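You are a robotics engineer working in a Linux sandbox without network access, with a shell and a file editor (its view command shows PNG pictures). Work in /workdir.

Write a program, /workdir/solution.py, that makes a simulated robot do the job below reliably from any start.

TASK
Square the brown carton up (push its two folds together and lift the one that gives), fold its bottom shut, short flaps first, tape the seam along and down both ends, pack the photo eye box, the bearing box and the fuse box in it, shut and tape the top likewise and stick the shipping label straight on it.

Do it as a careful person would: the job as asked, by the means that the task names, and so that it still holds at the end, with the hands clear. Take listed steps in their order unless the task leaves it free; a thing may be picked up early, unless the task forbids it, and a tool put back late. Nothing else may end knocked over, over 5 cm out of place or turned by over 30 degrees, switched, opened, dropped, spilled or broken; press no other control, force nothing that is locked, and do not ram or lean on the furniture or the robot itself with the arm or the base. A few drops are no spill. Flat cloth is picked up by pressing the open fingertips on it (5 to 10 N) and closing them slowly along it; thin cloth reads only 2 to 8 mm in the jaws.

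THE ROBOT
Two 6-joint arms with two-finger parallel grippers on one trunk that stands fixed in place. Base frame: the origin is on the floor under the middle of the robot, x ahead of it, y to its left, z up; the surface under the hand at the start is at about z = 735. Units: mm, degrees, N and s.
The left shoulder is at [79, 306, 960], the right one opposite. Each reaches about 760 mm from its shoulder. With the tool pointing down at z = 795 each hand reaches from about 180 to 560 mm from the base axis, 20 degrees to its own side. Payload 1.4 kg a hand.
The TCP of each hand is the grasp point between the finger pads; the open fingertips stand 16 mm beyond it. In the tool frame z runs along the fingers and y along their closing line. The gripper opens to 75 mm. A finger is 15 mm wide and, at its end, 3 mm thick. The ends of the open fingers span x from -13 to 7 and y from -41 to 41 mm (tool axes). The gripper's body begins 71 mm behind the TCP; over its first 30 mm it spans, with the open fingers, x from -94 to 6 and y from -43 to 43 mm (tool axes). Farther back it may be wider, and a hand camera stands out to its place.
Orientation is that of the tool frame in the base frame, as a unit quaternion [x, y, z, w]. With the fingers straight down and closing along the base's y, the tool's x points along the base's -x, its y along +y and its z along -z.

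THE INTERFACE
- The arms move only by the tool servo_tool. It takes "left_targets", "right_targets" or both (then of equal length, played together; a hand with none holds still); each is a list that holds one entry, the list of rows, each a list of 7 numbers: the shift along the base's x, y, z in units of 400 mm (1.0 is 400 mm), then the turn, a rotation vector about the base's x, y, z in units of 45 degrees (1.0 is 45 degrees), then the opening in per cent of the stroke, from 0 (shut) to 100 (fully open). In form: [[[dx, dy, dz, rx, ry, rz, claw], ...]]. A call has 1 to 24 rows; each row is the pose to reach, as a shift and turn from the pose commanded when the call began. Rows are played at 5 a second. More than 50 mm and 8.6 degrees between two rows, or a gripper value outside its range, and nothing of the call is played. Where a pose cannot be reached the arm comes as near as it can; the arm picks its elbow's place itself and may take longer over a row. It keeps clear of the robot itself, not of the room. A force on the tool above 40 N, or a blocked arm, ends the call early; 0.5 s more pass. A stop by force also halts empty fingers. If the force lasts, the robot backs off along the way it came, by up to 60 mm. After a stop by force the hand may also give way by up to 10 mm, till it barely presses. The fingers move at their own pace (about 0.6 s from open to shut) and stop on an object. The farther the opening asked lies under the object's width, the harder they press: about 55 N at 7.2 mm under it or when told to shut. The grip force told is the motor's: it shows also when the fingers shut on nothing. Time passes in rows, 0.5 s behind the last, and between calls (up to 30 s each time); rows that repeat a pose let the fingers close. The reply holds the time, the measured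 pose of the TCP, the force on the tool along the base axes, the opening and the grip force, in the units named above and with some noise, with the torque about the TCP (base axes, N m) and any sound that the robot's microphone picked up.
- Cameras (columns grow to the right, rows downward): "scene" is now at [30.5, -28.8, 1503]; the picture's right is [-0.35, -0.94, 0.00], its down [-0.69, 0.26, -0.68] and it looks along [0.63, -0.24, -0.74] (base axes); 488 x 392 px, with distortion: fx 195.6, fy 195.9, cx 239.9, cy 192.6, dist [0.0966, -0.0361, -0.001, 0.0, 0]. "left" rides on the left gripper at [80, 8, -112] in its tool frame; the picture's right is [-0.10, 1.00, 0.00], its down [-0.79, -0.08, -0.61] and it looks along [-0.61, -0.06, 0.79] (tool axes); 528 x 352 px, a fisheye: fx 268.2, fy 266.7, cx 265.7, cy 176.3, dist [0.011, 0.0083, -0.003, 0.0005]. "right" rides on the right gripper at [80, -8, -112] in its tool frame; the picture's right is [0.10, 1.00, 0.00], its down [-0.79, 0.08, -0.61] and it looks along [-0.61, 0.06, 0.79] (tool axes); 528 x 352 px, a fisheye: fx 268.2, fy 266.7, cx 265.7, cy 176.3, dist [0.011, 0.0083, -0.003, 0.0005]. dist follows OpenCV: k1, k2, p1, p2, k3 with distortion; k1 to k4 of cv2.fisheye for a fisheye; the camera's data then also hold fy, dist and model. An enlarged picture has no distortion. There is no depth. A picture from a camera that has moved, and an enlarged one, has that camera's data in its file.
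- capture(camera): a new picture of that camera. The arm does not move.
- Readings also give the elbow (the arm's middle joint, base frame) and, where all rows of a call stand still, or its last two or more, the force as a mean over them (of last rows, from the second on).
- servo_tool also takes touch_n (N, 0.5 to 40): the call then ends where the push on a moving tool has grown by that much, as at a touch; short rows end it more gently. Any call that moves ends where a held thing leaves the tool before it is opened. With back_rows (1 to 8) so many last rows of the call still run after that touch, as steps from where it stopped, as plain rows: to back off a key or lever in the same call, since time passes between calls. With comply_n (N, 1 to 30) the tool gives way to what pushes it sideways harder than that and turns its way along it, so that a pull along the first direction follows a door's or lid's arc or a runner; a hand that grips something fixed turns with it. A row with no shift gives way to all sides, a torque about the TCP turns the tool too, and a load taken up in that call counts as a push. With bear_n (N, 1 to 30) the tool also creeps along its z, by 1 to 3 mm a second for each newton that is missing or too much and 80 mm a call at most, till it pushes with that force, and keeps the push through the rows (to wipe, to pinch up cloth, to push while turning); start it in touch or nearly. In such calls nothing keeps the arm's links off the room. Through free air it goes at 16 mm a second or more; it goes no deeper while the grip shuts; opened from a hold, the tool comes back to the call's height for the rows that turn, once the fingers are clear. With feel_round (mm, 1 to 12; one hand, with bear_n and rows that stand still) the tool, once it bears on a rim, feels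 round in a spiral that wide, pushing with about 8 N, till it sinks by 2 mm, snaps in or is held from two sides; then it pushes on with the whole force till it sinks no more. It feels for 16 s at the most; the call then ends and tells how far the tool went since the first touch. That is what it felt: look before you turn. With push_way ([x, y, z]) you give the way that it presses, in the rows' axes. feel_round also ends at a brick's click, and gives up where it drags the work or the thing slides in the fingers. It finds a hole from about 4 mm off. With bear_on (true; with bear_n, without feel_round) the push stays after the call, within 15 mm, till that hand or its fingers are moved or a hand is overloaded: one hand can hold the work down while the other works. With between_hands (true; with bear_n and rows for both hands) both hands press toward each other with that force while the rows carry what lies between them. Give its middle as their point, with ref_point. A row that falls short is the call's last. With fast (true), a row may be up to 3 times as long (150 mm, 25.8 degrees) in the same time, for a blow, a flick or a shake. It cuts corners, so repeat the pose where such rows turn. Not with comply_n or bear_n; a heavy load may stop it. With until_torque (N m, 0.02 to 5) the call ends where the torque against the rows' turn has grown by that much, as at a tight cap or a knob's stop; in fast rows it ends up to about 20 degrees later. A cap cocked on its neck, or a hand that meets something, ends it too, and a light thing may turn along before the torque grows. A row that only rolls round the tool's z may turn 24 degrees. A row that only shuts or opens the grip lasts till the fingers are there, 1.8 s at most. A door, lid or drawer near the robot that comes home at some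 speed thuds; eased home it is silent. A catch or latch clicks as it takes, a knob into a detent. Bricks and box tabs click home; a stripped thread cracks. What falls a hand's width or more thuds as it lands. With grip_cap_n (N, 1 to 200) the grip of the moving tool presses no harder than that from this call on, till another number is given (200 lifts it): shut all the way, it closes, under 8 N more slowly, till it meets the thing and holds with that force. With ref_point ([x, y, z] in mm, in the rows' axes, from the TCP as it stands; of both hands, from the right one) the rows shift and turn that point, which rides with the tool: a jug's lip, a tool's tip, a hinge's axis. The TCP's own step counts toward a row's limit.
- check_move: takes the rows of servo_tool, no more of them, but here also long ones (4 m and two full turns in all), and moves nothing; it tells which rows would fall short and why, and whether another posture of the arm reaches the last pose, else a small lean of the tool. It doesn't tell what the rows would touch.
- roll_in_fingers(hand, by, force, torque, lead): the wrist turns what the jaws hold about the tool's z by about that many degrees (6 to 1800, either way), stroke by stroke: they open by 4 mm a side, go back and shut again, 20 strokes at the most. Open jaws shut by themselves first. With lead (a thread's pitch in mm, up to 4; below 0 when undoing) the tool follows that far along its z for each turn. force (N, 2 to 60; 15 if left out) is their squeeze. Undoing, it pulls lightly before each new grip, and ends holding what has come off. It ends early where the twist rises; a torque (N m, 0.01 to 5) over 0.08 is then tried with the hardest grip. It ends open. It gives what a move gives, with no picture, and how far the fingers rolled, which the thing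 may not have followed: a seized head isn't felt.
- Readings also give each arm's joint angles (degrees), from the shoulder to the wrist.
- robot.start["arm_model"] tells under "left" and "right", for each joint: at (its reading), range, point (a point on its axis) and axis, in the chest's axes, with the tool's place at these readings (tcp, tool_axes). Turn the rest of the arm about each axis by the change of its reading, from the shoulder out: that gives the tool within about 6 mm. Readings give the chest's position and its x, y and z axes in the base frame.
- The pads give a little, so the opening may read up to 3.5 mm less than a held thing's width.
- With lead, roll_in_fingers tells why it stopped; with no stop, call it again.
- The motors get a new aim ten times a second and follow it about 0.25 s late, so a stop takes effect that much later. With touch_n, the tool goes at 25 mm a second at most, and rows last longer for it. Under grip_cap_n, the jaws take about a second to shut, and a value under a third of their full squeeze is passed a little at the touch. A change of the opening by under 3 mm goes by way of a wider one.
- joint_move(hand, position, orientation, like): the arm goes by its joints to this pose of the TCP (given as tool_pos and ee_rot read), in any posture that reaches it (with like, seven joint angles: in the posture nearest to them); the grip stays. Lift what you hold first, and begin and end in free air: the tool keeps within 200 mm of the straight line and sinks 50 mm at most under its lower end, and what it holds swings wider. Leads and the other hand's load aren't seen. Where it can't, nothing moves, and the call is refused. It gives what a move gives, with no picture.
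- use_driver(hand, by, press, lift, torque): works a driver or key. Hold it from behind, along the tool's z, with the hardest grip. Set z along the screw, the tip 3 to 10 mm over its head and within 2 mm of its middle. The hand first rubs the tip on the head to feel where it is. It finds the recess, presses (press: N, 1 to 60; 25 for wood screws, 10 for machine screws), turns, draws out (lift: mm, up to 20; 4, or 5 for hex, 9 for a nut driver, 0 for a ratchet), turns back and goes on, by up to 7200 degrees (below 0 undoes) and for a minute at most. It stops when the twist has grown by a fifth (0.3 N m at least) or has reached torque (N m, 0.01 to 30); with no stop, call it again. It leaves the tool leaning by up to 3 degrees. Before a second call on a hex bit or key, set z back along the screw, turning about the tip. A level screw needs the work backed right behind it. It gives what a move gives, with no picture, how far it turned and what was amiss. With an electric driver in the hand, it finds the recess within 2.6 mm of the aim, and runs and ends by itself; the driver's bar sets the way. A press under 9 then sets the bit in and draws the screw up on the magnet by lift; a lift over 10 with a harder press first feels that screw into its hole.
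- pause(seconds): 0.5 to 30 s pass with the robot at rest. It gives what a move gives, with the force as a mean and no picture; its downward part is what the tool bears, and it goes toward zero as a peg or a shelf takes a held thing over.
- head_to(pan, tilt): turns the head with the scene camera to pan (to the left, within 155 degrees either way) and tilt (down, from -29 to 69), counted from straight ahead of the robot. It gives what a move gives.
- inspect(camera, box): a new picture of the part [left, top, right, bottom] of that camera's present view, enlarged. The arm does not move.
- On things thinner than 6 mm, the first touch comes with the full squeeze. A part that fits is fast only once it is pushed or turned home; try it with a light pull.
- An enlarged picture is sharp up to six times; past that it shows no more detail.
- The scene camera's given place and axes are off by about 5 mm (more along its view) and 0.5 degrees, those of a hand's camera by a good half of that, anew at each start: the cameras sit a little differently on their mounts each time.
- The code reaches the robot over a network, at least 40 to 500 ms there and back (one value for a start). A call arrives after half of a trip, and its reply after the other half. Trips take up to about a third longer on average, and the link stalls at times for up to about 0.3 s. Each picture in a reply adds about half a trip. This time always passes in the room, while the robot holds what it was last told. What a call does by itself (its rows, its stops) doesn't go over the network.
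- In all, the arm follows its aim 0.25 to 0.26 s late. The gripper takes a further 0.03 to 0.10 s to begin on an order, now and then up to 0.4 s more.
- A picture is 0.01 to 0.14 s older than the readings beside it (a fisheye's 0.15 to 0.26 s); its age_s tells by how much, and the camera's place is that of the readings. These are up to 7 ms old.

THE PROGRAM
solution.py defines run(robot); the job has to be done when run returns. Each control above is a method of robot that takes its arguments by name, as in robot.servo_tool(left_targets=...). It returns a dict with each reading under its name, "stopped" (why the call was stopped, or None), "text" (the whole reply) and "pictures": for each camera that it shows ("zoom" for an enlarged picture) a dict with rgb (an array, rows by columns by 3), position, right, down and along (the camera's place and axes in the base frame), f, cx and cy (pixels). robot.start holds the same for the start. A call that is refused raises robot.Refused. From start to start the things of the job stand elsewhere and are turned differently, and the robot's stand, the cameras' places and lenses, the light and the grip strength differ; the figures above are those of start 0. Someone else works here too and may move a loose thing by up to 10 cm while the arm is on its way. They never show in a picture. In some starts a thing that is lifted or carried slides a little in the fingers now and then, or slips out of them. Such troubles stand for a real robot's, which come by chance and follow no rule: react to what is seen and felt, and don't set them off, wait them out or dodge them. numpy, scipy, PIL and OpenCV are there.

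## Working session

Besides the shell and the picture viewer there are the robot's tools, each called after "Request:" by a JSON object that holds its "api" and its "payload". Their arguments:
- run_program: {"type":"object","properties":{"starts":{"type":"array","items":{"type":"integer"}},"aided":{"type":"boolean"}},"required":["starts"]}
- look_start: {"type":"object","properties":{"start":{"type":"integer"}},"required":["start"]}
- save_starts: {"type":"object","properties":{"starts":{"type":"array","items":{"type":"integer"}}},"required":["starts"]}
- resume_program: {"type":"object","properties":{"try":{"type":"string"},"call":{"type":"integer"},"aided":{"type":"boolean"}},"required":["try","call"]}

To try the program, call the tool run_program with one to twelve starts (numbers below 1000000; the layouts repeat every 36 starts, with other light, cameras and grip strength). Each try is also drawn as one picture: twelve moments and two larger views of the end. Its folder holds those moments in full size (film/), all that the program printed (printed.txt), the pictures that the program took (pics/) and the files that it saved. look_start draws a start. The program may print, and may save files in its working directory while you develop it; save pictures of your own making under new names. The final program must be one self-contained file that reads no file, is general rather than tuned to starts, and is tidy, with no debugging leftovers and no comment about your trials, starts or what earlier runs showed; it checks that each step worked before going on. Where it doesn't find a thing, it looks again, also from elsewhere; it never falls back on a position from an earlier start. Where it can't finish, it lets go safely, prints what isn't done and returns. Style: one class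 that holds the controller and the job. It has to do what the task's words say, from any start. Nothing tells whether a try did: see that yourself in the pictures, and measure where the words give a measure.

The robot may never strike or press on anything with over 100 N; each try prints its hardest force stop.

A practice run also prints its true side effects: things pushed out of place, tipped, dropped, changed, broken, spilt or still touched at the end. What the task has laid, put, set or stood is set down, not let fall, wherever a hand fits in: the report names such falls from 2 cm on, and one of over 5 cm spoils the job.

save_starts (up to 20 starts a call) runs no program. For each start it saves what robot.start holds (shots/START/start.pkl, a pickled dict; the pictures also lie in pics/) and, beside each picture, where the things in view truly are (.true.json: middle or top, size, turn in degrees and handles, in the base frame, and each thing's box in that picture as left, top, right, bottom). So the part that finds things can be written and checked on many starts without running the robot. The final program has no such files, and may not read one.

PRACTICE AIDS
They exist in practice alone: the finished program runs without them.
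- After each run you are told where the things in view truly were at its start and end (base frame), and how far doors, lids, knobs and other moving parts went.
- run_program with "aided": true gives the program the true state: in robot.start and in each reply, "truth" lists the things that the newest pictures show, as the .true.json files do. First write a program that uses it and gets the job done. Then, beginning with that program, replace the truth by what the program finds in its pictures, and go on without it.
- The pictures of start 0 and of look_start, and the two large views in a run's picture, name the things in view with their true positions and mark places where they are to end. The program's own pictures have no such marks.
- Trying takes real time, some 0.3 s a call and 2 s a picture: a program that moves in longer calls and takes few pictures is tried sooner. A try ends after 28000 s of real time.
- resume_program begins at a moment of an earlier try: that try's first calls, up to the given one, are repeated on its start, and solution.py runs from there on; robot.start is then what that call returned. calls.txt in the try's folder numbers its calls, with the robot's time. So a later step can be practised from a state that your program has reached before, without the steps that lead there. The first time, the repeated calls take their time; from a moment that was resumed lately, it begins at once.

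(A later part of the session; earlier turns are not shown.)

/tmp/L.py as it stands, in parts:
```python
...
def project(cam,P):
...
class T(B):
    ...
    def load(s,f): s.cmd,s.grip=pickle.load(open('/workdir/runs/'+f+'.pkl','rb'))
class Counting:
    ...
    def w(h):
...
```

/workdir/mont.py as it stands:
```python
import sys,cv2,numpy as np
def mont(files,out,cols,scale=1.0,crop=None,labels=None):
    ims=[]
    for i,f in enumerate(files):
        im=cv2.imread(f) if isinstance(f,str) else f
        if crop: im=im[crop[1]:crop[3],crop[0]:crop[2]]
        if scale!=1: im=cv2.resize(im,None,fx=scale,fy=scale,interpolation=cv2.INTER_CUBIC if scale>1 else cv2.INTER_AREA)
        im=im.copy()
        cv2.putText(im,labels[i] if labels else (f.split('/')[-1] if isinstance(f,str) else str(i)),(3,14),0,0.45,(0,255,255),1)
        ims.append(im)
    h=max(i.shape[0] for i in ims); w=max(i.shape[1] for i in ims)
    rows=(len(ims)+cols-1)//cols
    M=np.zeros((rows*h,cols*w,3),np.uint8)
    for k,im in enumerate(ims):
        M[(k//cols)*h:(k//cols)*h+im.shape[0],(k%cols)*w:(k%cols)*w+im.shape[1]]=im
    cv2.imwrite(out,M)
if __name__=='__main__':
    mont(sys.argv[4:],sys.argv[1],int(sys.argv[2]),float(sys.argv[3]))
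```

View /workdir/v/m.png

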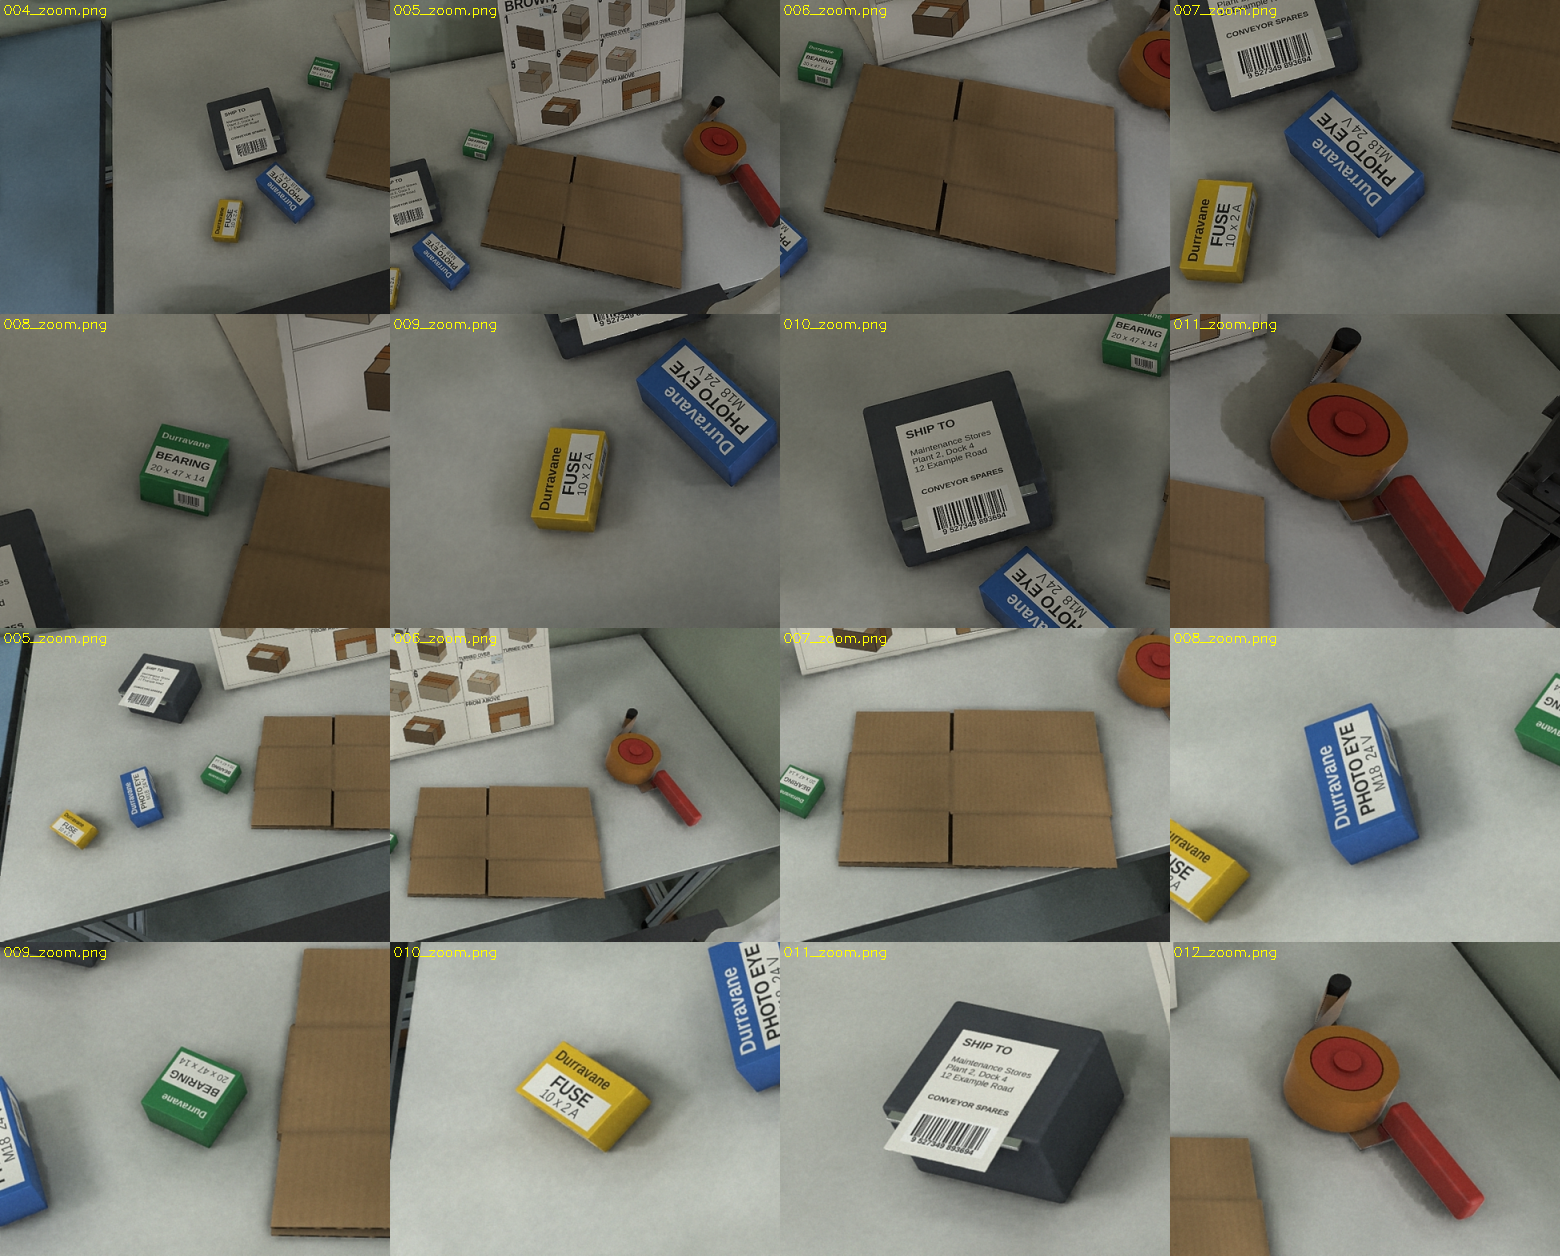

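View /workdir/v/m2.png

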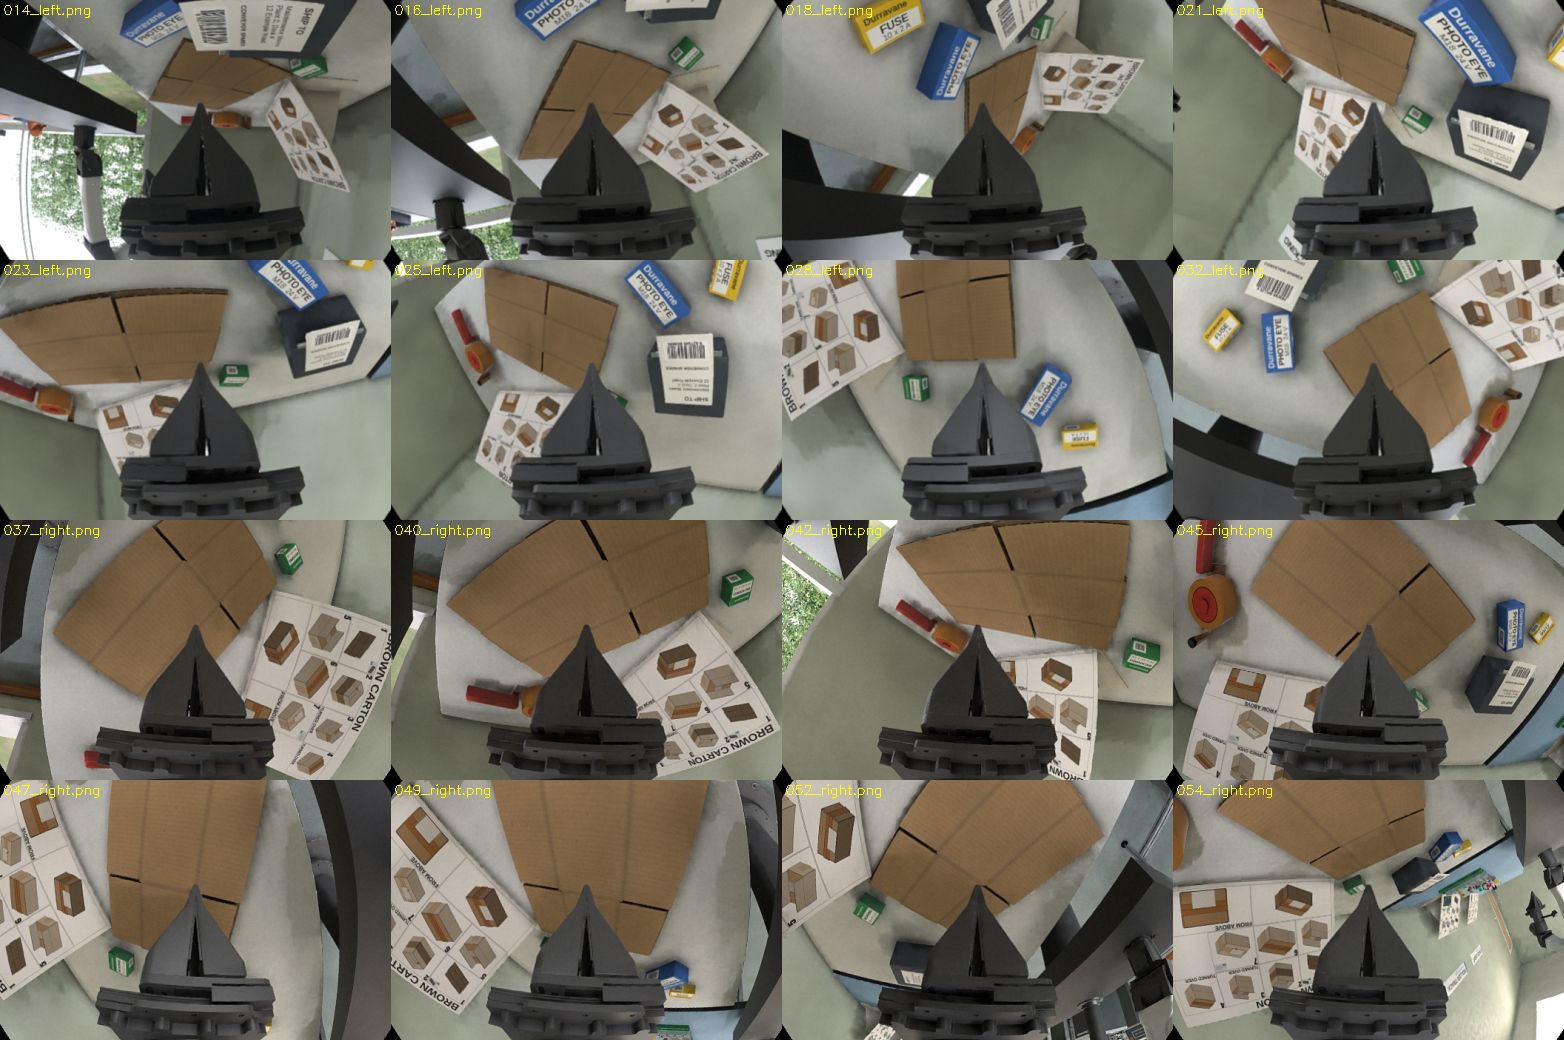

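```bash
cd /workdir && cat L.py sum.py; python3 - <<'E'
import pickle,numpy as np
L=pickle.load(open('runs/036_start27/log.pkl','rb'))
print(L.keys()); print({k:v for k,v in L['scene'].items() if k!='rgb'}); print({k:v for k,v in L['views'][0].items() if k!='rgb'})
print({k:v for k,v in L['hand'][0]['cam'].items() if k!='rgb'}); print(L['hand'][0]['r'])
for n in ('red tape gun','label feeder','shipping label','carton leaflet','fuse box'): print(L['truth'].get(n))
print(L['start']['left'])
E
python3 sum.py
```

```text
import numpy as np, time, pickle
from scipy.spatial.transform import Rotation as Rot
np.set_printoptions(precision=1,suppress=True,linewidth=200)
def unit(v):
    v=np.array(v,float); return v/np.linalg.norm(v)
def frame(z,y):
    z=unit(z); y=np.array(y,float); y=unit(y-z*(y@z))
    return np.column_stack([np.cross(y,z),y,z])
def rot(axis,deg):
    return Rot.from_rotvec(unit(axis)*np.radians(deg)).as_matrix()
X,Y,Z=np.eye(3)
DOWN=frame([0,0,-1],[0,1,0])
FWD=frame([1,0,0],[0,1,0])
SIDE={'left':1,'right':-1}
# q = (yaw to the left, shoulder, elbow, wrist pitch, wrist yaw to the left, roll about tool z)
def from_read(h,a):
    s=SIDE[h]
    return np.array([-s*a[0],a[1],a[3],a[4],s*(a[5]-90),-s*a[6]])
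def limits(h):
    lo=np.array([-148,-88,2,-88,-88,-118.]);hi=np.array([173,118,175,88,88,118.])
    if h=='left': lo[0],hi[0]=-173,148
    return lo,hi
def chain(h,q):
    R=rot(Z,q[0]); p=np.array([60,300*SIDE[h],960.]); P=[p];A=[Z]
    p=p+R@[20,0,0]; P.append(p);A.append(R@Y); R=R@rot(Y,q[1])
    p=p+R@[0,0,264]; P.append(p);A.append(R@Y); R=R@rot(Y,q[2]-90)
    p=p+R@[245,0,60]; P.append(p);A.append(R@Y); R=R@rot(Y,q[3])
    p=p+R@[74,0,0]; P.append(p);A.append(R@Z); R=R@rot(Z,q[4])
    P.append(p);A.append(R@X); R=R@rot(X,q[5])
    p=p+R@[166.3,0,-44]
    return p,R@FWD,np.array(P),np.array(A)
def fk(h,q): return chain(h,q)[:2]
def ik(h,p,R):
    W=np.array(p)-44*R[:,0]-166.3*R[:,2]-[60,300*SIDE[h],960.]
    yaw=np.degrees(np.arctan2(W[1],W[0])); Ry=rot(Z,-yaw)
    W=Ry@W; T=Ry@R; z=T[:,2]
    best=None
    for sg in (1,):
        pitch=np.degrees(np.arctan2(-z[2]*sg,z[0]*sg))
        if pitch<-120: pitch+=360
        wy=np.degrees(np.arcsin(np.clip(z[1],-1,1)))
        M=(rot(Y,pitch)@rot(Z,wy)).T@T@FWD.T
        roll=np.degrees(np.arctan2(M[2,1],M[1,1]))
        c=np.array([W[0]-20-74*np.cos(np.radians(pitch)),W[2]+74*np.sin(np.radians(pitch))])
        d=np.linalg.norm(c); a,b=264,np.hypot(245,60)
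        ce=(a*a+b*b-d*d)/(2*a*b); cs=(a*a+d*d-b*b)/(2*a*d)
        inner=np.degrees(np.arccos(np.clip(ce,-1,1)))
        sh=np.degrees(np.arctan2(c[0],c[1])-np.arccos(np.clip(cs,-1,1)))
        el=180-inner+np.degrees(np.arctan2(60,245))
        q=np.array([yaw,sh,el,pitch-sh-el+90,wy,roll])
        lo,hi=limits(h)
        m=min(np.min(q-lo),np.min(hi-q),(a+b-d)/2)
    return q,m
import cv2
def project(cam,P):
    d=np.atleast_2d(P)-np.array(cam['position'])
    x,y,z=d@np.array(cam['right']),d@np.array(cam['down']),d@np.array(cam['along'])
    m=cam.get('model'); k=cam.get('dist')
    if m=='fisheye':
        r=np.hypot(x,y)+1e-9; t=np.arctan2(r,z); td=t*(1+k[0]*t**2+k[1]*t**4+k[2]*t**6+k[3]*t**8)
        u,v=x/r*td,y/r*td
    else:
        u,v=x/z,y/z
        if m=='radial':
            r2=u*u+v*v; g=1+k[0]*r2+k[1]*r2**2+k[4]*r2**3
            u,v=u*g+2*k[2]*u*v+k[3]*(r2+2*u*u),v*g+k[2]*(r2+2*v*v)+2*k[3]*u*v
    return np.column_stack([cam['cx']+cam['f']*u,cam['cy']+cam.get('fy',cam['f'])*v])
def rv(R): return np.degrees(Rot.from_matrix(R).as_rotvec())
def mat(v): return Rot.from_rotvec(np.radians(v)).as_matrix()
class B:
    def __init__(s,robot,state=None):
        s.robot=robot; s.r=robot.start
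        if 'left_tool_pos' not in s.r: s.r=robot.pause(seconds=0.5)
        s.cmd={h:s.read(h) for h in SIDE}
        s.grip={h:100. if s.r[h+'_gripper_width']>70 else 0. for h in s.cmd}
        s.cam={}
        s.quiet=False
    def read(s,h):
        return np.array(s.r[h+'_tool_pos'],float),Rot.from_quat(s.r[h+'_ee_rot']).as_matrix()
    def path(s,step=30,ang=7,hold=0,**kw):
        way={h:kw.pop(h) for h in SIDE if h in kw}
        way={h:(w if isinstance(w,list) else [w]) for h,w in way.items()}
        n=max(len(w) for w in way.values())
        rows={h:[] for h in way}; cur={h:s.cmd[h] for h in way}
        for i in range(n):
            nx={h:w[min(i,len(w)-1)] for h,w in way.items()}
            nx={h:(cur[h][0] if t[0] is None else np.array(t[0],float),cur[h][1] if len(t)<2 or t[1] is None else t[1],t[2] if len(t)>2 else None) for h,t in nx.items()}
            k=int(max([1]+[np.ceil(np.linalg.norm(nx[h][0]-cur[h][0])/step-1e-6) for h in way]+[np.ceil(np.linalg.norm(rv(nx[h][1]@cur[h][1].T))/ang-1e-6) for h in way]))
            for h in way:
                if nx[h][2] is not None: s.grip[h]=nx[h][2]
                v=rv(nx[h][1]@cur[h][1].T)
                for j in range(1,k+1): rows[h].append((cur[h][0]+(nx[h][0]-cur[h][0])*j/k,mat(v*j/k)@cur[h][1],s.grip[h]))
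                cur[h]=nx[h][:2]
        for h in way:
            rows[h]+=[rows[h][-1]]*hold
            m=[ik(h,p,R)[1] for p,R,g in rows[h]]
            if min(m)<1: 
                j=int(np.argmin(m)); print('UNREACHABLE',h,j,rows[h][j][0],ik(h,*rows[h][j][:2])[0]); raise RuntimeError('reach')
        N=len(rows[h])
        for a in range(0,N,24):
            arg={h+'_targets':[[[float(x) for x in list((p-s.cmd[h][0])/400)+list(rv(R@s.cmd[h][1].T)/45)+[g]] for p,R,g in rows[h][a:a+24]]] for h in way}
            s.r=s.robot.servo_tool(**arg,**kw)
            for h in way: s.cmd[h]=rows[h][a:a+24][-1][:2]
            odd=[k+': '+str(v) for k,v in s.r.items() if not k.startswith(('left_','right_','chest','head','time','truth','pictures','text','stopped','left joints','right joints'))]
            if odd: print(odd)
            if s.r['stopped']:
                print('STOP',s.r['stopped'])
                for h in way: s.cmd[h]=s.read(h)
                break
        if not s.quiet:
          for h in way:
            a,b=s.read(h)
            print(f"{s.r['time_s']:.0f}s",h[0],a,'err',a-s.cmd[h][0],rv(b@s.cmd[h][1].T),'F',s.r[h+'_ft_force'],'w',s.r[h+'_gripper_width'])
        return s.r
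    def go(s,h,p,R=None,g=None,**kw): return s.path(**{h:(p,R,g)},**kw)
    def rel(s,h,d,R=None,g=None,**kw): return s.go(h,s.cmd[h][0]+d,None if R is None else R@s.cmd[h][1],g,**kw)
    def cap(s,c):
        r=s.robot.capture(camera=c); s.cam[c]=r['pictures'][c]; s.truth=r.get('truth'); return s.cam[c]
    def head(s,P):
        d=np.array(P)-[0,0,1503]
        s.r=s.robot.head_to(pan=float(np.degrees(np.arctan2(d[1],d[0]))),tilt=float(min(69,np.degrees(np.arctan2(-d[2],np.hypot(*d[:2])-30)))))
        s.cap('scene')
    def zoom(s,P,size=500,c='scene'):
        if c!='scene' or c not in s.cam: s.cap(c)
        cam=s.cam[c]; u,v=project(cam,P)[0]; H,W=cam['rgb'].shape[:2]
        w=size/2*cam['f']/np.linalg.norm(np.array(P)-cam['position']); h=w*H/W
        u=np.clip(u,w,W-w);v=np.clip(v,h,H-h)
        r=s.robot.inspect(camera=c,box=[int(u-w),int(v-h),int(u+w),int(v+h)]); s.truth=r.get('truth')
        return r['pictures']['zoom']
import json,glob,pickle,numpy as np
for s in range(36):
    T={}
    for f in glob.glob(f'shots/{s}/pics/*.true.json'):
        for t in json.load(open(f))['things']: T[t['name']]=t
    d=pickle.load(open(f'shots/{s}/start.pkl','rb'))
    o=f'{s:2d} '
    for n in ['brown carton','red tape gun','photo eye box','bearing box','fuse box','shipping label','label feeder','carton leaflet']:
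        t=T.get(n)
        o+= f"| {n[:5]} "+(f"{t['centre'][0]:4.0f} {t['centre'][1]:4.0f} {t['centre'][2]:4.0f} y{t['yaw']:4.0f} " if t else '-'*21)
    print(o)
    if s==35 or s==1: print({k:(v.get('size')) for k,v in T.items()})
dict_keys(['views', 'hand', 'start', 'scene', 'truth', 'close'])
{'position': array([  24.7,  -18.9, 1491.5]), 'right': array([-0.2578, -0.9662,  0.    ]), 'down': array([-0.8003,  0.2135, -0.5602]), 'along': array([ 0.5413, -0.1444, -0.8283]), 'f': 221.3, 'cx': 239.9, 'cy': 192.6, 'fy': 221.6, 'dist': array([ 0.0966, -0.0361, -0.001 ,  0.    ,  0.    ]), 'model': 'radial', 'age_s': 0.017}
{'position': array([  24.7,  -18.9, 1491.5]), 'right': array([-0.2578, -0.9662,  0.    ]), 'down': array([-0.8003,  0.2135, -0.5603]), 'along': array([ 0.5413, -0.1444, -0.8283]), 'f': 557.3, 'cx': 409.1, 'cy': 138.7, 'age_s': 0.021}
{'position': array([440.4, 153.2, 922.7]), 'right': array([ 0.9898, -0.1163, -0.0824]), 'down': array([ 0.0643, -0.1517,  0.9864]), 'along': array([-0.1272, -0.9816, -0.1427]), 'f': 268.2, 'cx': 265.7, 'cy': 176.3, 'fy': 266.7, 'dist': array([ 0.011 ,  0.0083, -0.003 ,  0.0005]), 'model': 'fisheye', 'age_s': 0.197}
{'left_tool_pos': [423.1, 17.9, 900.1], 'left_ee_rot': [0.65, 0.66, -0.316, 0.206], 'left_ft_force': [-1.4, 1.1, 0.2], 'left_moment': [0.03, 0.01, -0.01], 'left_gripper_width': 0.0, 'left_gripper_force': 42.9, 'left_joint angles': [27.2, 35.3, 0.0, 80.9, 49.0, 47.8, -56.2], 'left_elbow': [214.1, 220.9, 1174.9], "left joints allow a turn about the tool's z of": [60.0, -180.0]}
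{'name': 'red tape gun', 'centre': [411.0, -658.0, 764.0], 'size': [307.0, 125.0, 58.0], 'yaw': -3.0, 'tilt': 0, 'foot_top_z': [735.0, 793.0], 'handles': [[316.0, -671.0, 764.0]]}
{'name': 'label feeder', 'centre': [489.0, 2.0, 772.0], 'size': [120.0, 118.0, 75.0], 'yaw': -87.0, 'tilt': 0, 'foot_top_z': [735.0, 810.0]}
{'name': 'shipping label', 'centre': [463.0, 0.0, 810.0], 'size': [76.0, 114.0, 0.0], 'yaw': -87.0, 'tilt': 0, 'foot_top_z': [809.0, 811.0]}
None
{'name': 'fuse box', 'centre': [335.0, 65.0, 748.0], 'size': [66.0, 40.0, 26.0], 'yaw': -19.0, 'tilt': 0, 'foot_top_z': [735.0, 761.0]}
{'position': array([ 226. ,  388.1, 1059.3]), 'right': array([0.0956, 0.9954, 0.0128]), 'down': array([ 0.7897, -0.0836,  0.6076]), 'along': array([ 0.6059, -0.048 , -0.7941]), 'f': 268.2, 'cx': 265.7, 'cy': 176.3, 'fy': 266.7, 'dist': array([ 0.011 ,  0.0083, -0.003 ,  0.0005]), 'model': 'fisheye', 'age_s': 0.2}
 0 | brown  459 -256  737 y -82 | red t  474 -583  764 y  12 | photo  545   32  754 y -91 | beari  413  -49  750 y  57 | fuse   400   49  748 y 165 | shipp  682  -18  810 y -58 | label ---------------------| carto ---------------------
 1 | brown  337 -237  737 y -68 | red t ---------------------| photo  316   56  754 y -19 | beari  434  218  750 y 107 | fuse   563 -106  748 y-180 | shipp  568   33  810 y -68 | label  592   43  772 y -68 | carto  652 -434  868 y -89 
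{'brown carton': [220.0, 101.0, 4.0], 'photo eye box': [98.0, 48.0, 38.0], 'brown carton inside': [208.0, 138.0], 'bearing box': [54.0, 54.0, 30.0], 'fuse box': [66.0, 40.0, 26.0], 'shipping label': [76.0, 114.0, 0.0], 'brown carton left wall': None, 'brown carton front bottom flap': None, 'brown carton back wall': None, 'brown carton front top flap': None, 'brown carton left bottom flap': None, 'brown carton left top flap': None, 'brown carton back bottom flap': None, 'brown carton back top flap': None, 'carton leaflet': [420.0, 193.0, 265.0], 'label feeder': [120.0, 118.0, 75.0]}
 2 | brown  452 -105  737 y-106 | red t ---------------------| photo  467  216  754 y  10 | beari  478   68  750 y  49 | fuse   434  335  748 y-135 | shipp  680  175  810 y-120 | label  702  162  772 y-120 | carto ---------------------
 3 | brown  487 -222  737 y -78 | red t ---------------------| photo  314   -3  754 y -90 | beari  404  -13  750 y-138 | fuse   547   15  748 y  91 | shipp  638  -34  810 y -92 | label  664  -35  772 y -92 | carto ---------------------
 4 | brown  483 -238  737 y -92 | red t ---------------------| photo  459  -36  754 y 130 | beari  617    7  750 y  -5 | fuse   641  113  748 y  56 | shipp  745 -105  810 y -71 | label ---------------------| carto ---------------------
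 5 | brown ---------------------| red t  466 -577  764 y  34 | photo  316  145  754 y-156 | beari  392  -16  750 y   7 | fuse   335  261  748 y 106 | shipp  576   67  810 y -94 | label  602   65  772 y -94 | carto  753 -242  868 y -93 
 6 | brown ---------------------| red t ---------------------| photo  433   25  754 y-134 | beari  464  181  750 y -98 | fuse   579   40  748 y 132 | shipp  743   64  810 y -67 | label ---------------------| carto ---------------------
 7 | brown  349 -143  737 y -81 | red t ---------------------| photo  323   62  754 y-114 | beari  483   72  750 y 107 | fuse   555  -36  748 y  63 | shipp  594  111  810 y -71 | label ---------------------| carto  731 -196  868 y -91 
 8 | brown  326 -247  737 y-104 | red t  451 -537  764 y   0 | photo  265   48  754 y -20 | beari  407  243  750 y 147 | fuse   385   72  748 y   4 | shipp  557   89  810 y -69 | label ---------------------| carto  656 -249  868 y -90 
 9 | brown  348 -129  737 y -69 | red t ---------------------| photo  323   99  754 y -31 | beari  420  236  750 y  52 | fuse   460  121  748 y 101 | shipp  644   93  810 y -96 | label  669   90  772 y -96 | carto  733 -236  868 y -72 
10 | brown  426  -90  737 y -82 | red t ---------------------| photo  330  256  754 y-130 | beari  286   29  750 y-159 | fuse   439  183  748 y 178 | shipp  601   21  810 y -74 | label  626   28  772 y -74 | carto ---------------------
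11 | brown  370 -177  737 y -83 | red t ---------------------| photo  385  137  754 y-153 | beari  571  -79  750 y -49 | fuse   414   38  748 y  56 | shipp  564   47  810 y -98 | label ---------------------| carto ---------------------
12 | brown  414 -122  737 y -64 | red t ---------------------| photo  414   97  754 y  81 | beari  511   66  750 y  27 | fuse   587  240  748 y -88 | shipp  624   86  810 y-107 | label  649   79  772 y-107 | carto ---------------------
13 | brown  319    6  737 y -53 | red t ---------------------| photo  239  201  754 y  82 | beari  420  202  750 y 156 | fuse   305  329  748 y -83 | shipp  570  160  810 y-104 | label  595  153  772 y-104 | carto ---------------------
14 | brown  462 -180  737 y-103 | red t  506 -548  764 y   3 | photo  408   45  754 y -53 | beari  333  183  750 y -83 | fuse   434  179  748 y  33 | shipp  560  109  810 y-124 | label  581   95  772 y-124 | carto ---------------------
15 | brown  387 -277  737 y -58 | red t  535 -603  764 y   6 | photo  313   63  754 y 130 | beari  341  -70  750 y-117 | fuse   414  141  748 y-117 | shipp  539   87  810 y -98 | label  565   84  772 y -98 | carto ---------------------
16 | brown  361 -275  737 y -90 | red t ---------------------| photo  262   -6  754 y 115 | beari  524 -127  750 y  85 | fuse   412  126  748 y-152 | shipp  536  -25  810 y -90 | label  562  -25  772 y -90 | carto ---------------------
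17 | brown  411 -225  737 y -90 | red t ---------------------| photo  283  -29  754 y   4 | beari  345   99  750 y  62 | fuse   481  106  748 y-100 | shipp  586   25  810 y -90 | label ---------------------| carto ---------------------
18 | brown  511 -225  737 y -90 | red t ---------------------| photo  411   91  754 y-116 | beari  578  -10  750 y-131 | fuse   367  -11  748 y  22 | shipp  686   25  810 y -90 | label ---------------------| carto ---------------------
19 | brown  478 -260  737 y  13 | red t ---------------------| photo  410  181  754 y  29 | beari  590  278  750 y -66 | fuse   510   47  748 y  91 | shipp  607   51  810 y-104 | label ---------------------| carto ---------------------
20 | brown  393 -208  737 y -89 | red t ---------------------| photo  326   65  754 y  20 | beari  436   24  750 y-169 | fuse   456  170  748 y  69 | shipp  599  -33  810 y -57 | label  621  -19  772 y -57 | carto ---------------------
21 | brown  305 -122  737 y -74 | red t  397 -477  764 y   1 | photo  284   66  754 y -24 | beari  384  169  750 y -49 | fuse   444  310  748 y -36 | shipp  527   55  810 y -65 | label  551   66  772 y -65 | carto ---------------------
22 | brown ---------------------| red t  495 -509  764 y  -4 | photo  320   56  754 y -78 | beari  420  108  750 y -25 | fuse   374  234  748 y-131 | shipp  603   56  810 y -71 | label  627   65  772 y -71 | carto ---------------------
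23 | brown  349 -120  737 y -75 | red t  417 -475  764 y  12 | photo  325   68  754 y 171 | beari  526   -5  750 y  56 | fuse   373  175  748 y-135 | shipp  557  125  810 y -91 | label  583  124  772 y -91 | carto ---------------------
24 | brown  514  -95  737 y -91 | red t ---------------------| photo  476  108  754 y 100 | beari  322  187  750 y-112 | fuse   296  -79  748 y-109 | shipp  584  169  810 y -84 | label ---------------------| carto ---------------------
25 | brown  337 -215  737 y -75 | red t  442 -557  764 y  15 | photo  271   -4  754 y -93 | beari  435   -9  750 y -81 | fuse   394  181  748 y -23 | shipp  562  113  810 y-102 | label  587  108  772 y-102 | carto ---------------------
26 | brown  456 -352  737 y-130 | red t ---------------------| photo  324 -170  754 y  18 | beari  379   21  750 y  11 | fuse   323  140  748 y-145 | shipp  489  -15  810 y -95 | label  515  -17  772 y -95 | carto ---------------------
27 | brown  432 -274  737 y-119 | red t  411 -658  764 y  -3 | photo  357  -40  754 y  31 | beari  600 -176  750 y-123 | fuse   335   65  748 y -19 | shipp  463    0  810 y -87 | label  489    2  772 y -87 | carto ---------------------
28 | brown  411 -125  737 y -90 | red t ---------------------| photo  493   99  754 y -95 | beari  540  239  750 y  59 | fuse   364  247  748 y 115 | shipp  586  125  810 y -90 | label  612  125  772 y -90 | carto ---------------------
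29 | brown  477 -256  737 y-107 | red t ---------------------| photo  439  -15  754 y -15 | beari  305   -9  750 y 137 | fuse   383   87  748 y  -5 | shipp  493  109  810 y -73 | label  518  117  772 y -73 | carto ---------------------
30 | brown  511 -175  737 y -90 | red t ---------------------| photo  393  127  754 y  -2 | beari  473  216  750 y -81 | fuse   506   34  748 y-103 | shipp  686   75  810 y -90 | label ---------------------| carto ---------------------
31 | brown  523 -149  737 y-111 | red t ---------------------| photo  456  249  754 y -17 | beari  454   43  750 y   4 | fuse   559  256  748 y 169 | shipp  636  125  810 y -90 | label ---------------------| carto ---------------------
32 | brown  411 -275  737 y -90 | red t  440 -686  764 y  10 | photo  285  -68  754 y-164 | beari  382  -27  750 y  89 | fuse   584 -193  748 y 122 | shipp  586  -25  810 y -90 | label ---------------------| carto ---------------------
33 | brown  446 -234  737 y-108 | red t ---------------------| photo  330   77  754 y 103 | beari  380  -28  750 y -84 | fuse   473  114  748 y 157 | shipp  617   17  810 y-100 | label  642   12  772 y-100 | carto ---------------------
34 | brown ---------------------| red t ---------------------| photo  428  -16  754 y  96 | beari  478  148  750 y -20 | fuse   516   15  748 y -83 | shipp  745  -81  810 y -57 | label ---------------------| carto ---------------------
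35 | brown  420 -218  737 y -85 | red t ---------------------| photo  444  181  754 y  35 | beari  487  -38  750 y-170 | fuse   401  -25  748 y   1 | shipp  649   47  810 y-119 | label ---------------------| carto ---------------------
{'brown carton': [220.0, 101.0, 4.0], 'photo eye box': [98.0, 48.0, 38.0], 'brown carton inside': [208.0, 138.0], 'bearing box': [54.0, 54.0, 30.0], 'fuse box': [66.0, 40.0, 26.0], 'shipping label': [76.0, 114.0, 0.0], 'brown carton left bottom flap': None, 'brown carton front bottom flap': None, 'brown carton left wall': None, 'brown carton back bottom flap': None, 'brown carton back wall': None, 'brown carton left top flap': None, 'brown carton front top flap': None, 'brown carton back top flap': None}
```

```bash
cd /workdir && mkdir -p src && cat > c1.py <<'E'
import pickle,numpy as np,cv2,glob
S=[27,26,8,1,13,32,21,16,2,19,4,34]
tiles=[]
for s in S:
  for kind in (0,1):
    fs=sorted(glob.glob(f'runs/036_start{s}/pics/*_zoom.png'))[2:] if kind==0 else sorted(glob.glob(f'runs/036_start{s}/pics/0[1-9]*_left.png'))[:6]
    if not fs: tiles.append(np.zeros((250,390,3),np.uint8)); continue
    H=np.zeros((250,390)); C=np.zeros((250,390,3)); w=[]
    for f in fs:
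        im=cv2.imread(f)[...,::-1]; l=np.log(cv2.GaussianBlur(im.astype(np.float32),(0,0),1)+6)
        u=l[...,0]-l[...,2]; v=l[...,1]-(l[...,0]+l[...,2])/2
        g=(abs(u)<.25)&(abs(v)<.15)&(l.mean(2)>4); w.append((np.median(u[g]),np.median(v[g]),np.median(im[g])))
        x=np.clip((u+1.6)*100,0,389).astype(int); y=np.clip((1.3-v)*100,0,249).astype(int)
        np.add.at(H,(y,x),1); np.add.at(C,(y,x),im)
    t=(C/np.maximum(H,1)[...,None]); t=t/np.maximum(t.max(2,keepdims=True),1)*255*np.clip(np.log(H+1)/4,0,1)[...,None]
    t=np.ascontiguousarray(t[...,::-1].astype(np.uint8))
    for a in np.arange(-1.5,2.3,.5): cv2.line(t,(int((a+1.6)*100),0),(int((a+1.6)*100),249),(60,60,60) if a else (130,130,130))
    for a in np.arange(-1,1.3,.5): cv2.line(t,(0,int((1.3-a)*100)),(389,int((1.3-a)*100)),(60,60,60) if a else (130,130,130))
    cv2.putText(t,f'{s} {kind} '+str(np.round(np.median(w,0),2)),(3,14),0,.45,(0,255,255)); tiles.append(t)
tiles=tiles[:18]+[tiles[18],tiles[22]]
cv2.imwrite('v/m.png',np.vstack([np.hstack(tiles[i:i+4]) for i in range(0,20,4)]))
E
python3 c1.py
```

```text
(no output)
```

View /workdir/v/m.png

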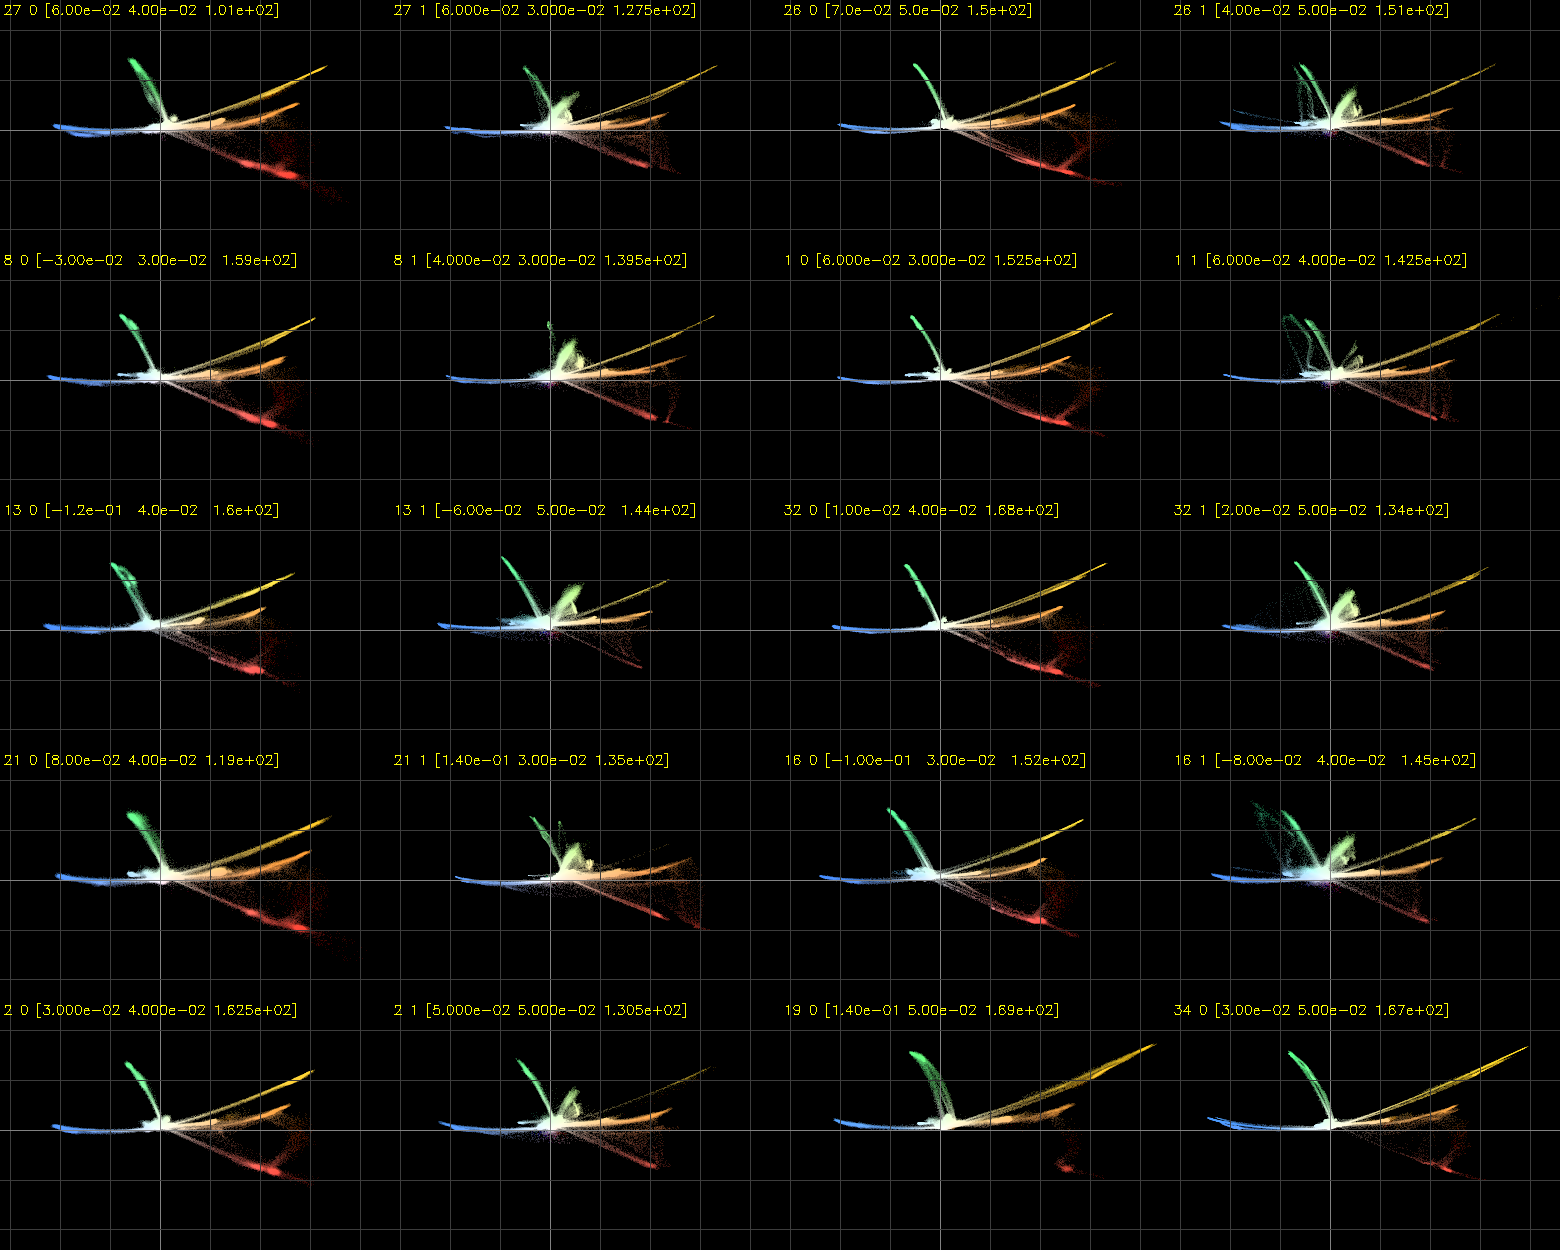

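```bash
cd /workdir && cat > c2.py <<'E'
from L import *
import glob,json
from vis0 import rays
def load(f):
    c=json.load(open(f[:-4]+'.json')); c['rgb']=cv2.imread(f)[...,::-1].copy(); return c
S=[27,26,8,1,13,32,21,16,2,19,4,34]
tiles=[]
for s in S:
    c=load(sorted(glob.glob(f'runs/036_start{s}/pics/*_scene.png'))[1])
    xs=np.arange(950,80,-3.); ys=np.arange(550,-1000,-3.)
    P=np.stack(np.broadcast_arrays(xs[:,None],ys[None],735.),-1)
    uv=project(c,P.reshape(-1,3)).reshape(*P.shape[:2],2).astype(np.float32)
    t=np.ascontiguousarray(cv2.remap(c['rgb'],uv,None,cv2.INTER_LINEAR)[...,::-1])
    for x in range(200,1000,200): cv2.line(t,(0,int((950-x)/3)),(12,int((950-x)/3)),(0,255,255)); cv2.putText(t,str(x),(14,int((950-x)/3)+4),0,.35,(0,255,255))
    for y in range(-800,600,200): cv2.line(t,(int((550-y)/3),280),(int((550-y)/3),290),(0,255,255)); cv2.putText(t,str(y),(int((550-y)/3)-10,278),0,.35,(0,255,255))
    cv2.putText(t,str(s),(60,16),0,.6,(0,255,255),2); tiles.append(t)
cv2.imwrite('v/m.png',np.vstack([np.hstack(tiles[i:i+3]) for i in range(0,12,3)]))
E
python3 c2.py
```

```text
(no output)
```

View /workdir/v/m.png

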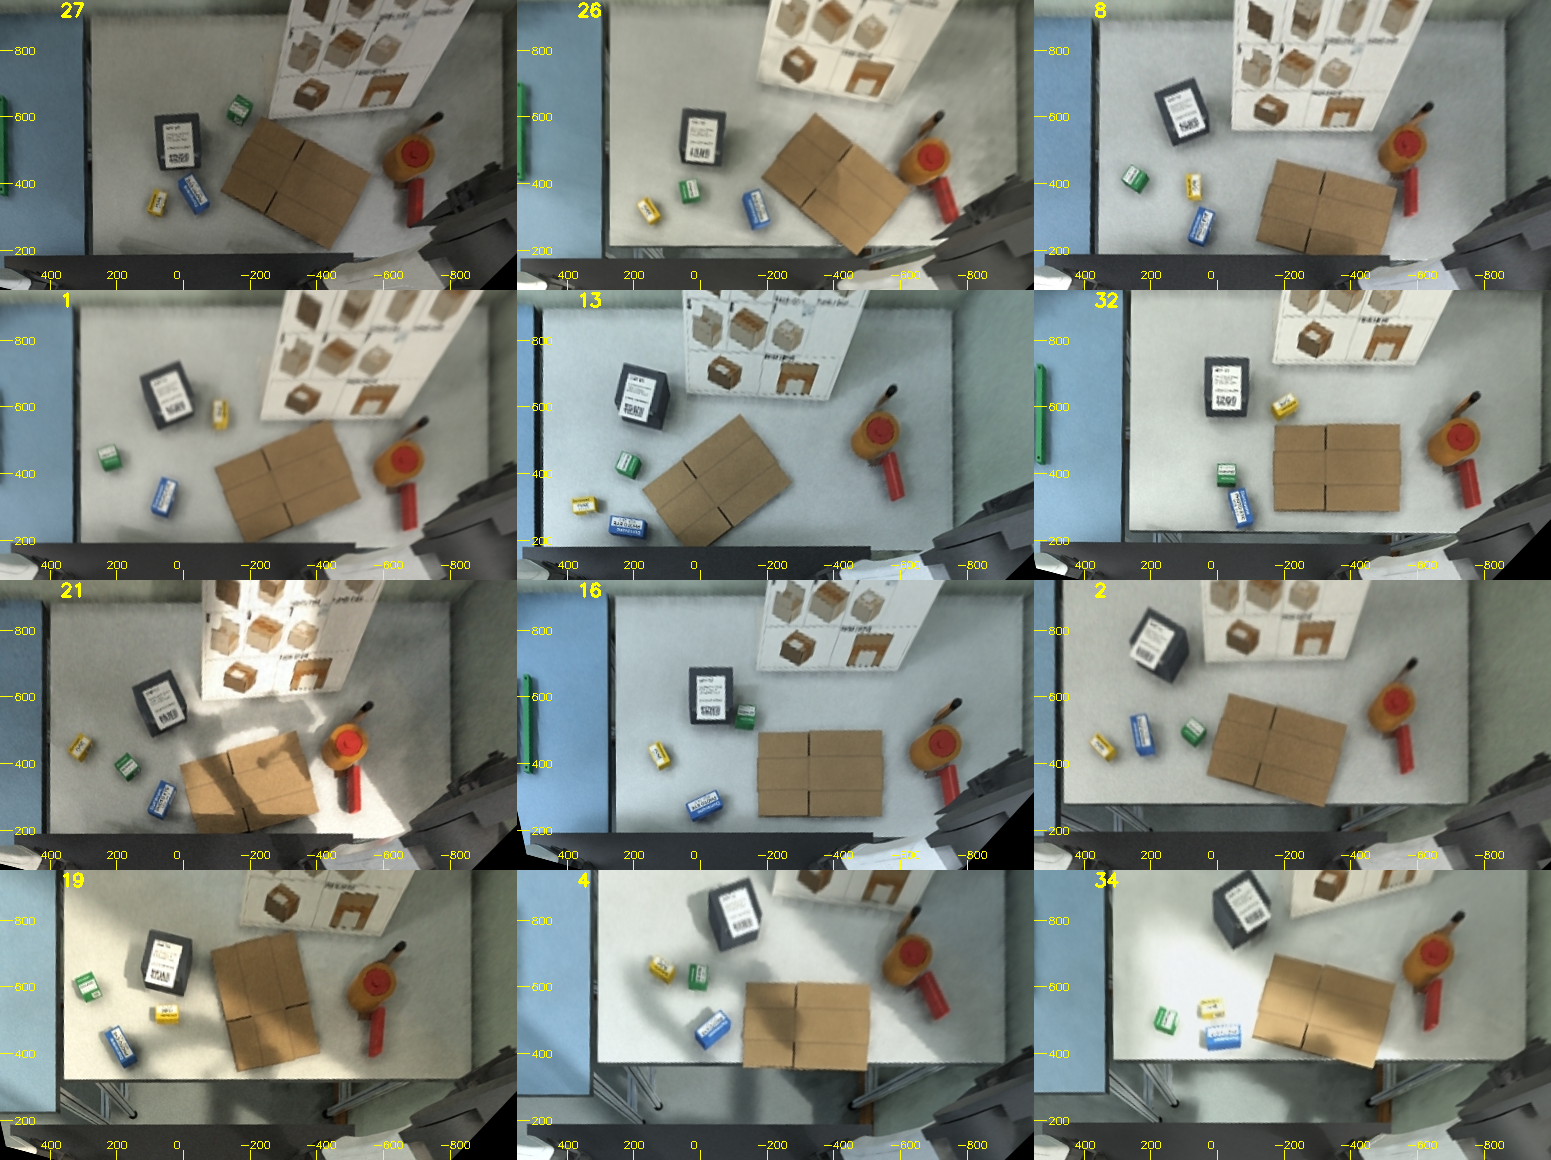

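```bash
cd /workdir; python3 mont.py v/m.png 4 0.8 $(ls runs/036_start34/pics/*_zoom.png | sed -n '1p;3p;4p;7p') $(ls runs/036_start21/pics/*_zoom.png | sed -n '2p;3p;7p;8p') $(ls runs/036_start19/pics/*_zoom.png | sed -n '1p;2p;3p;7p')
```

```text
(no output)
```

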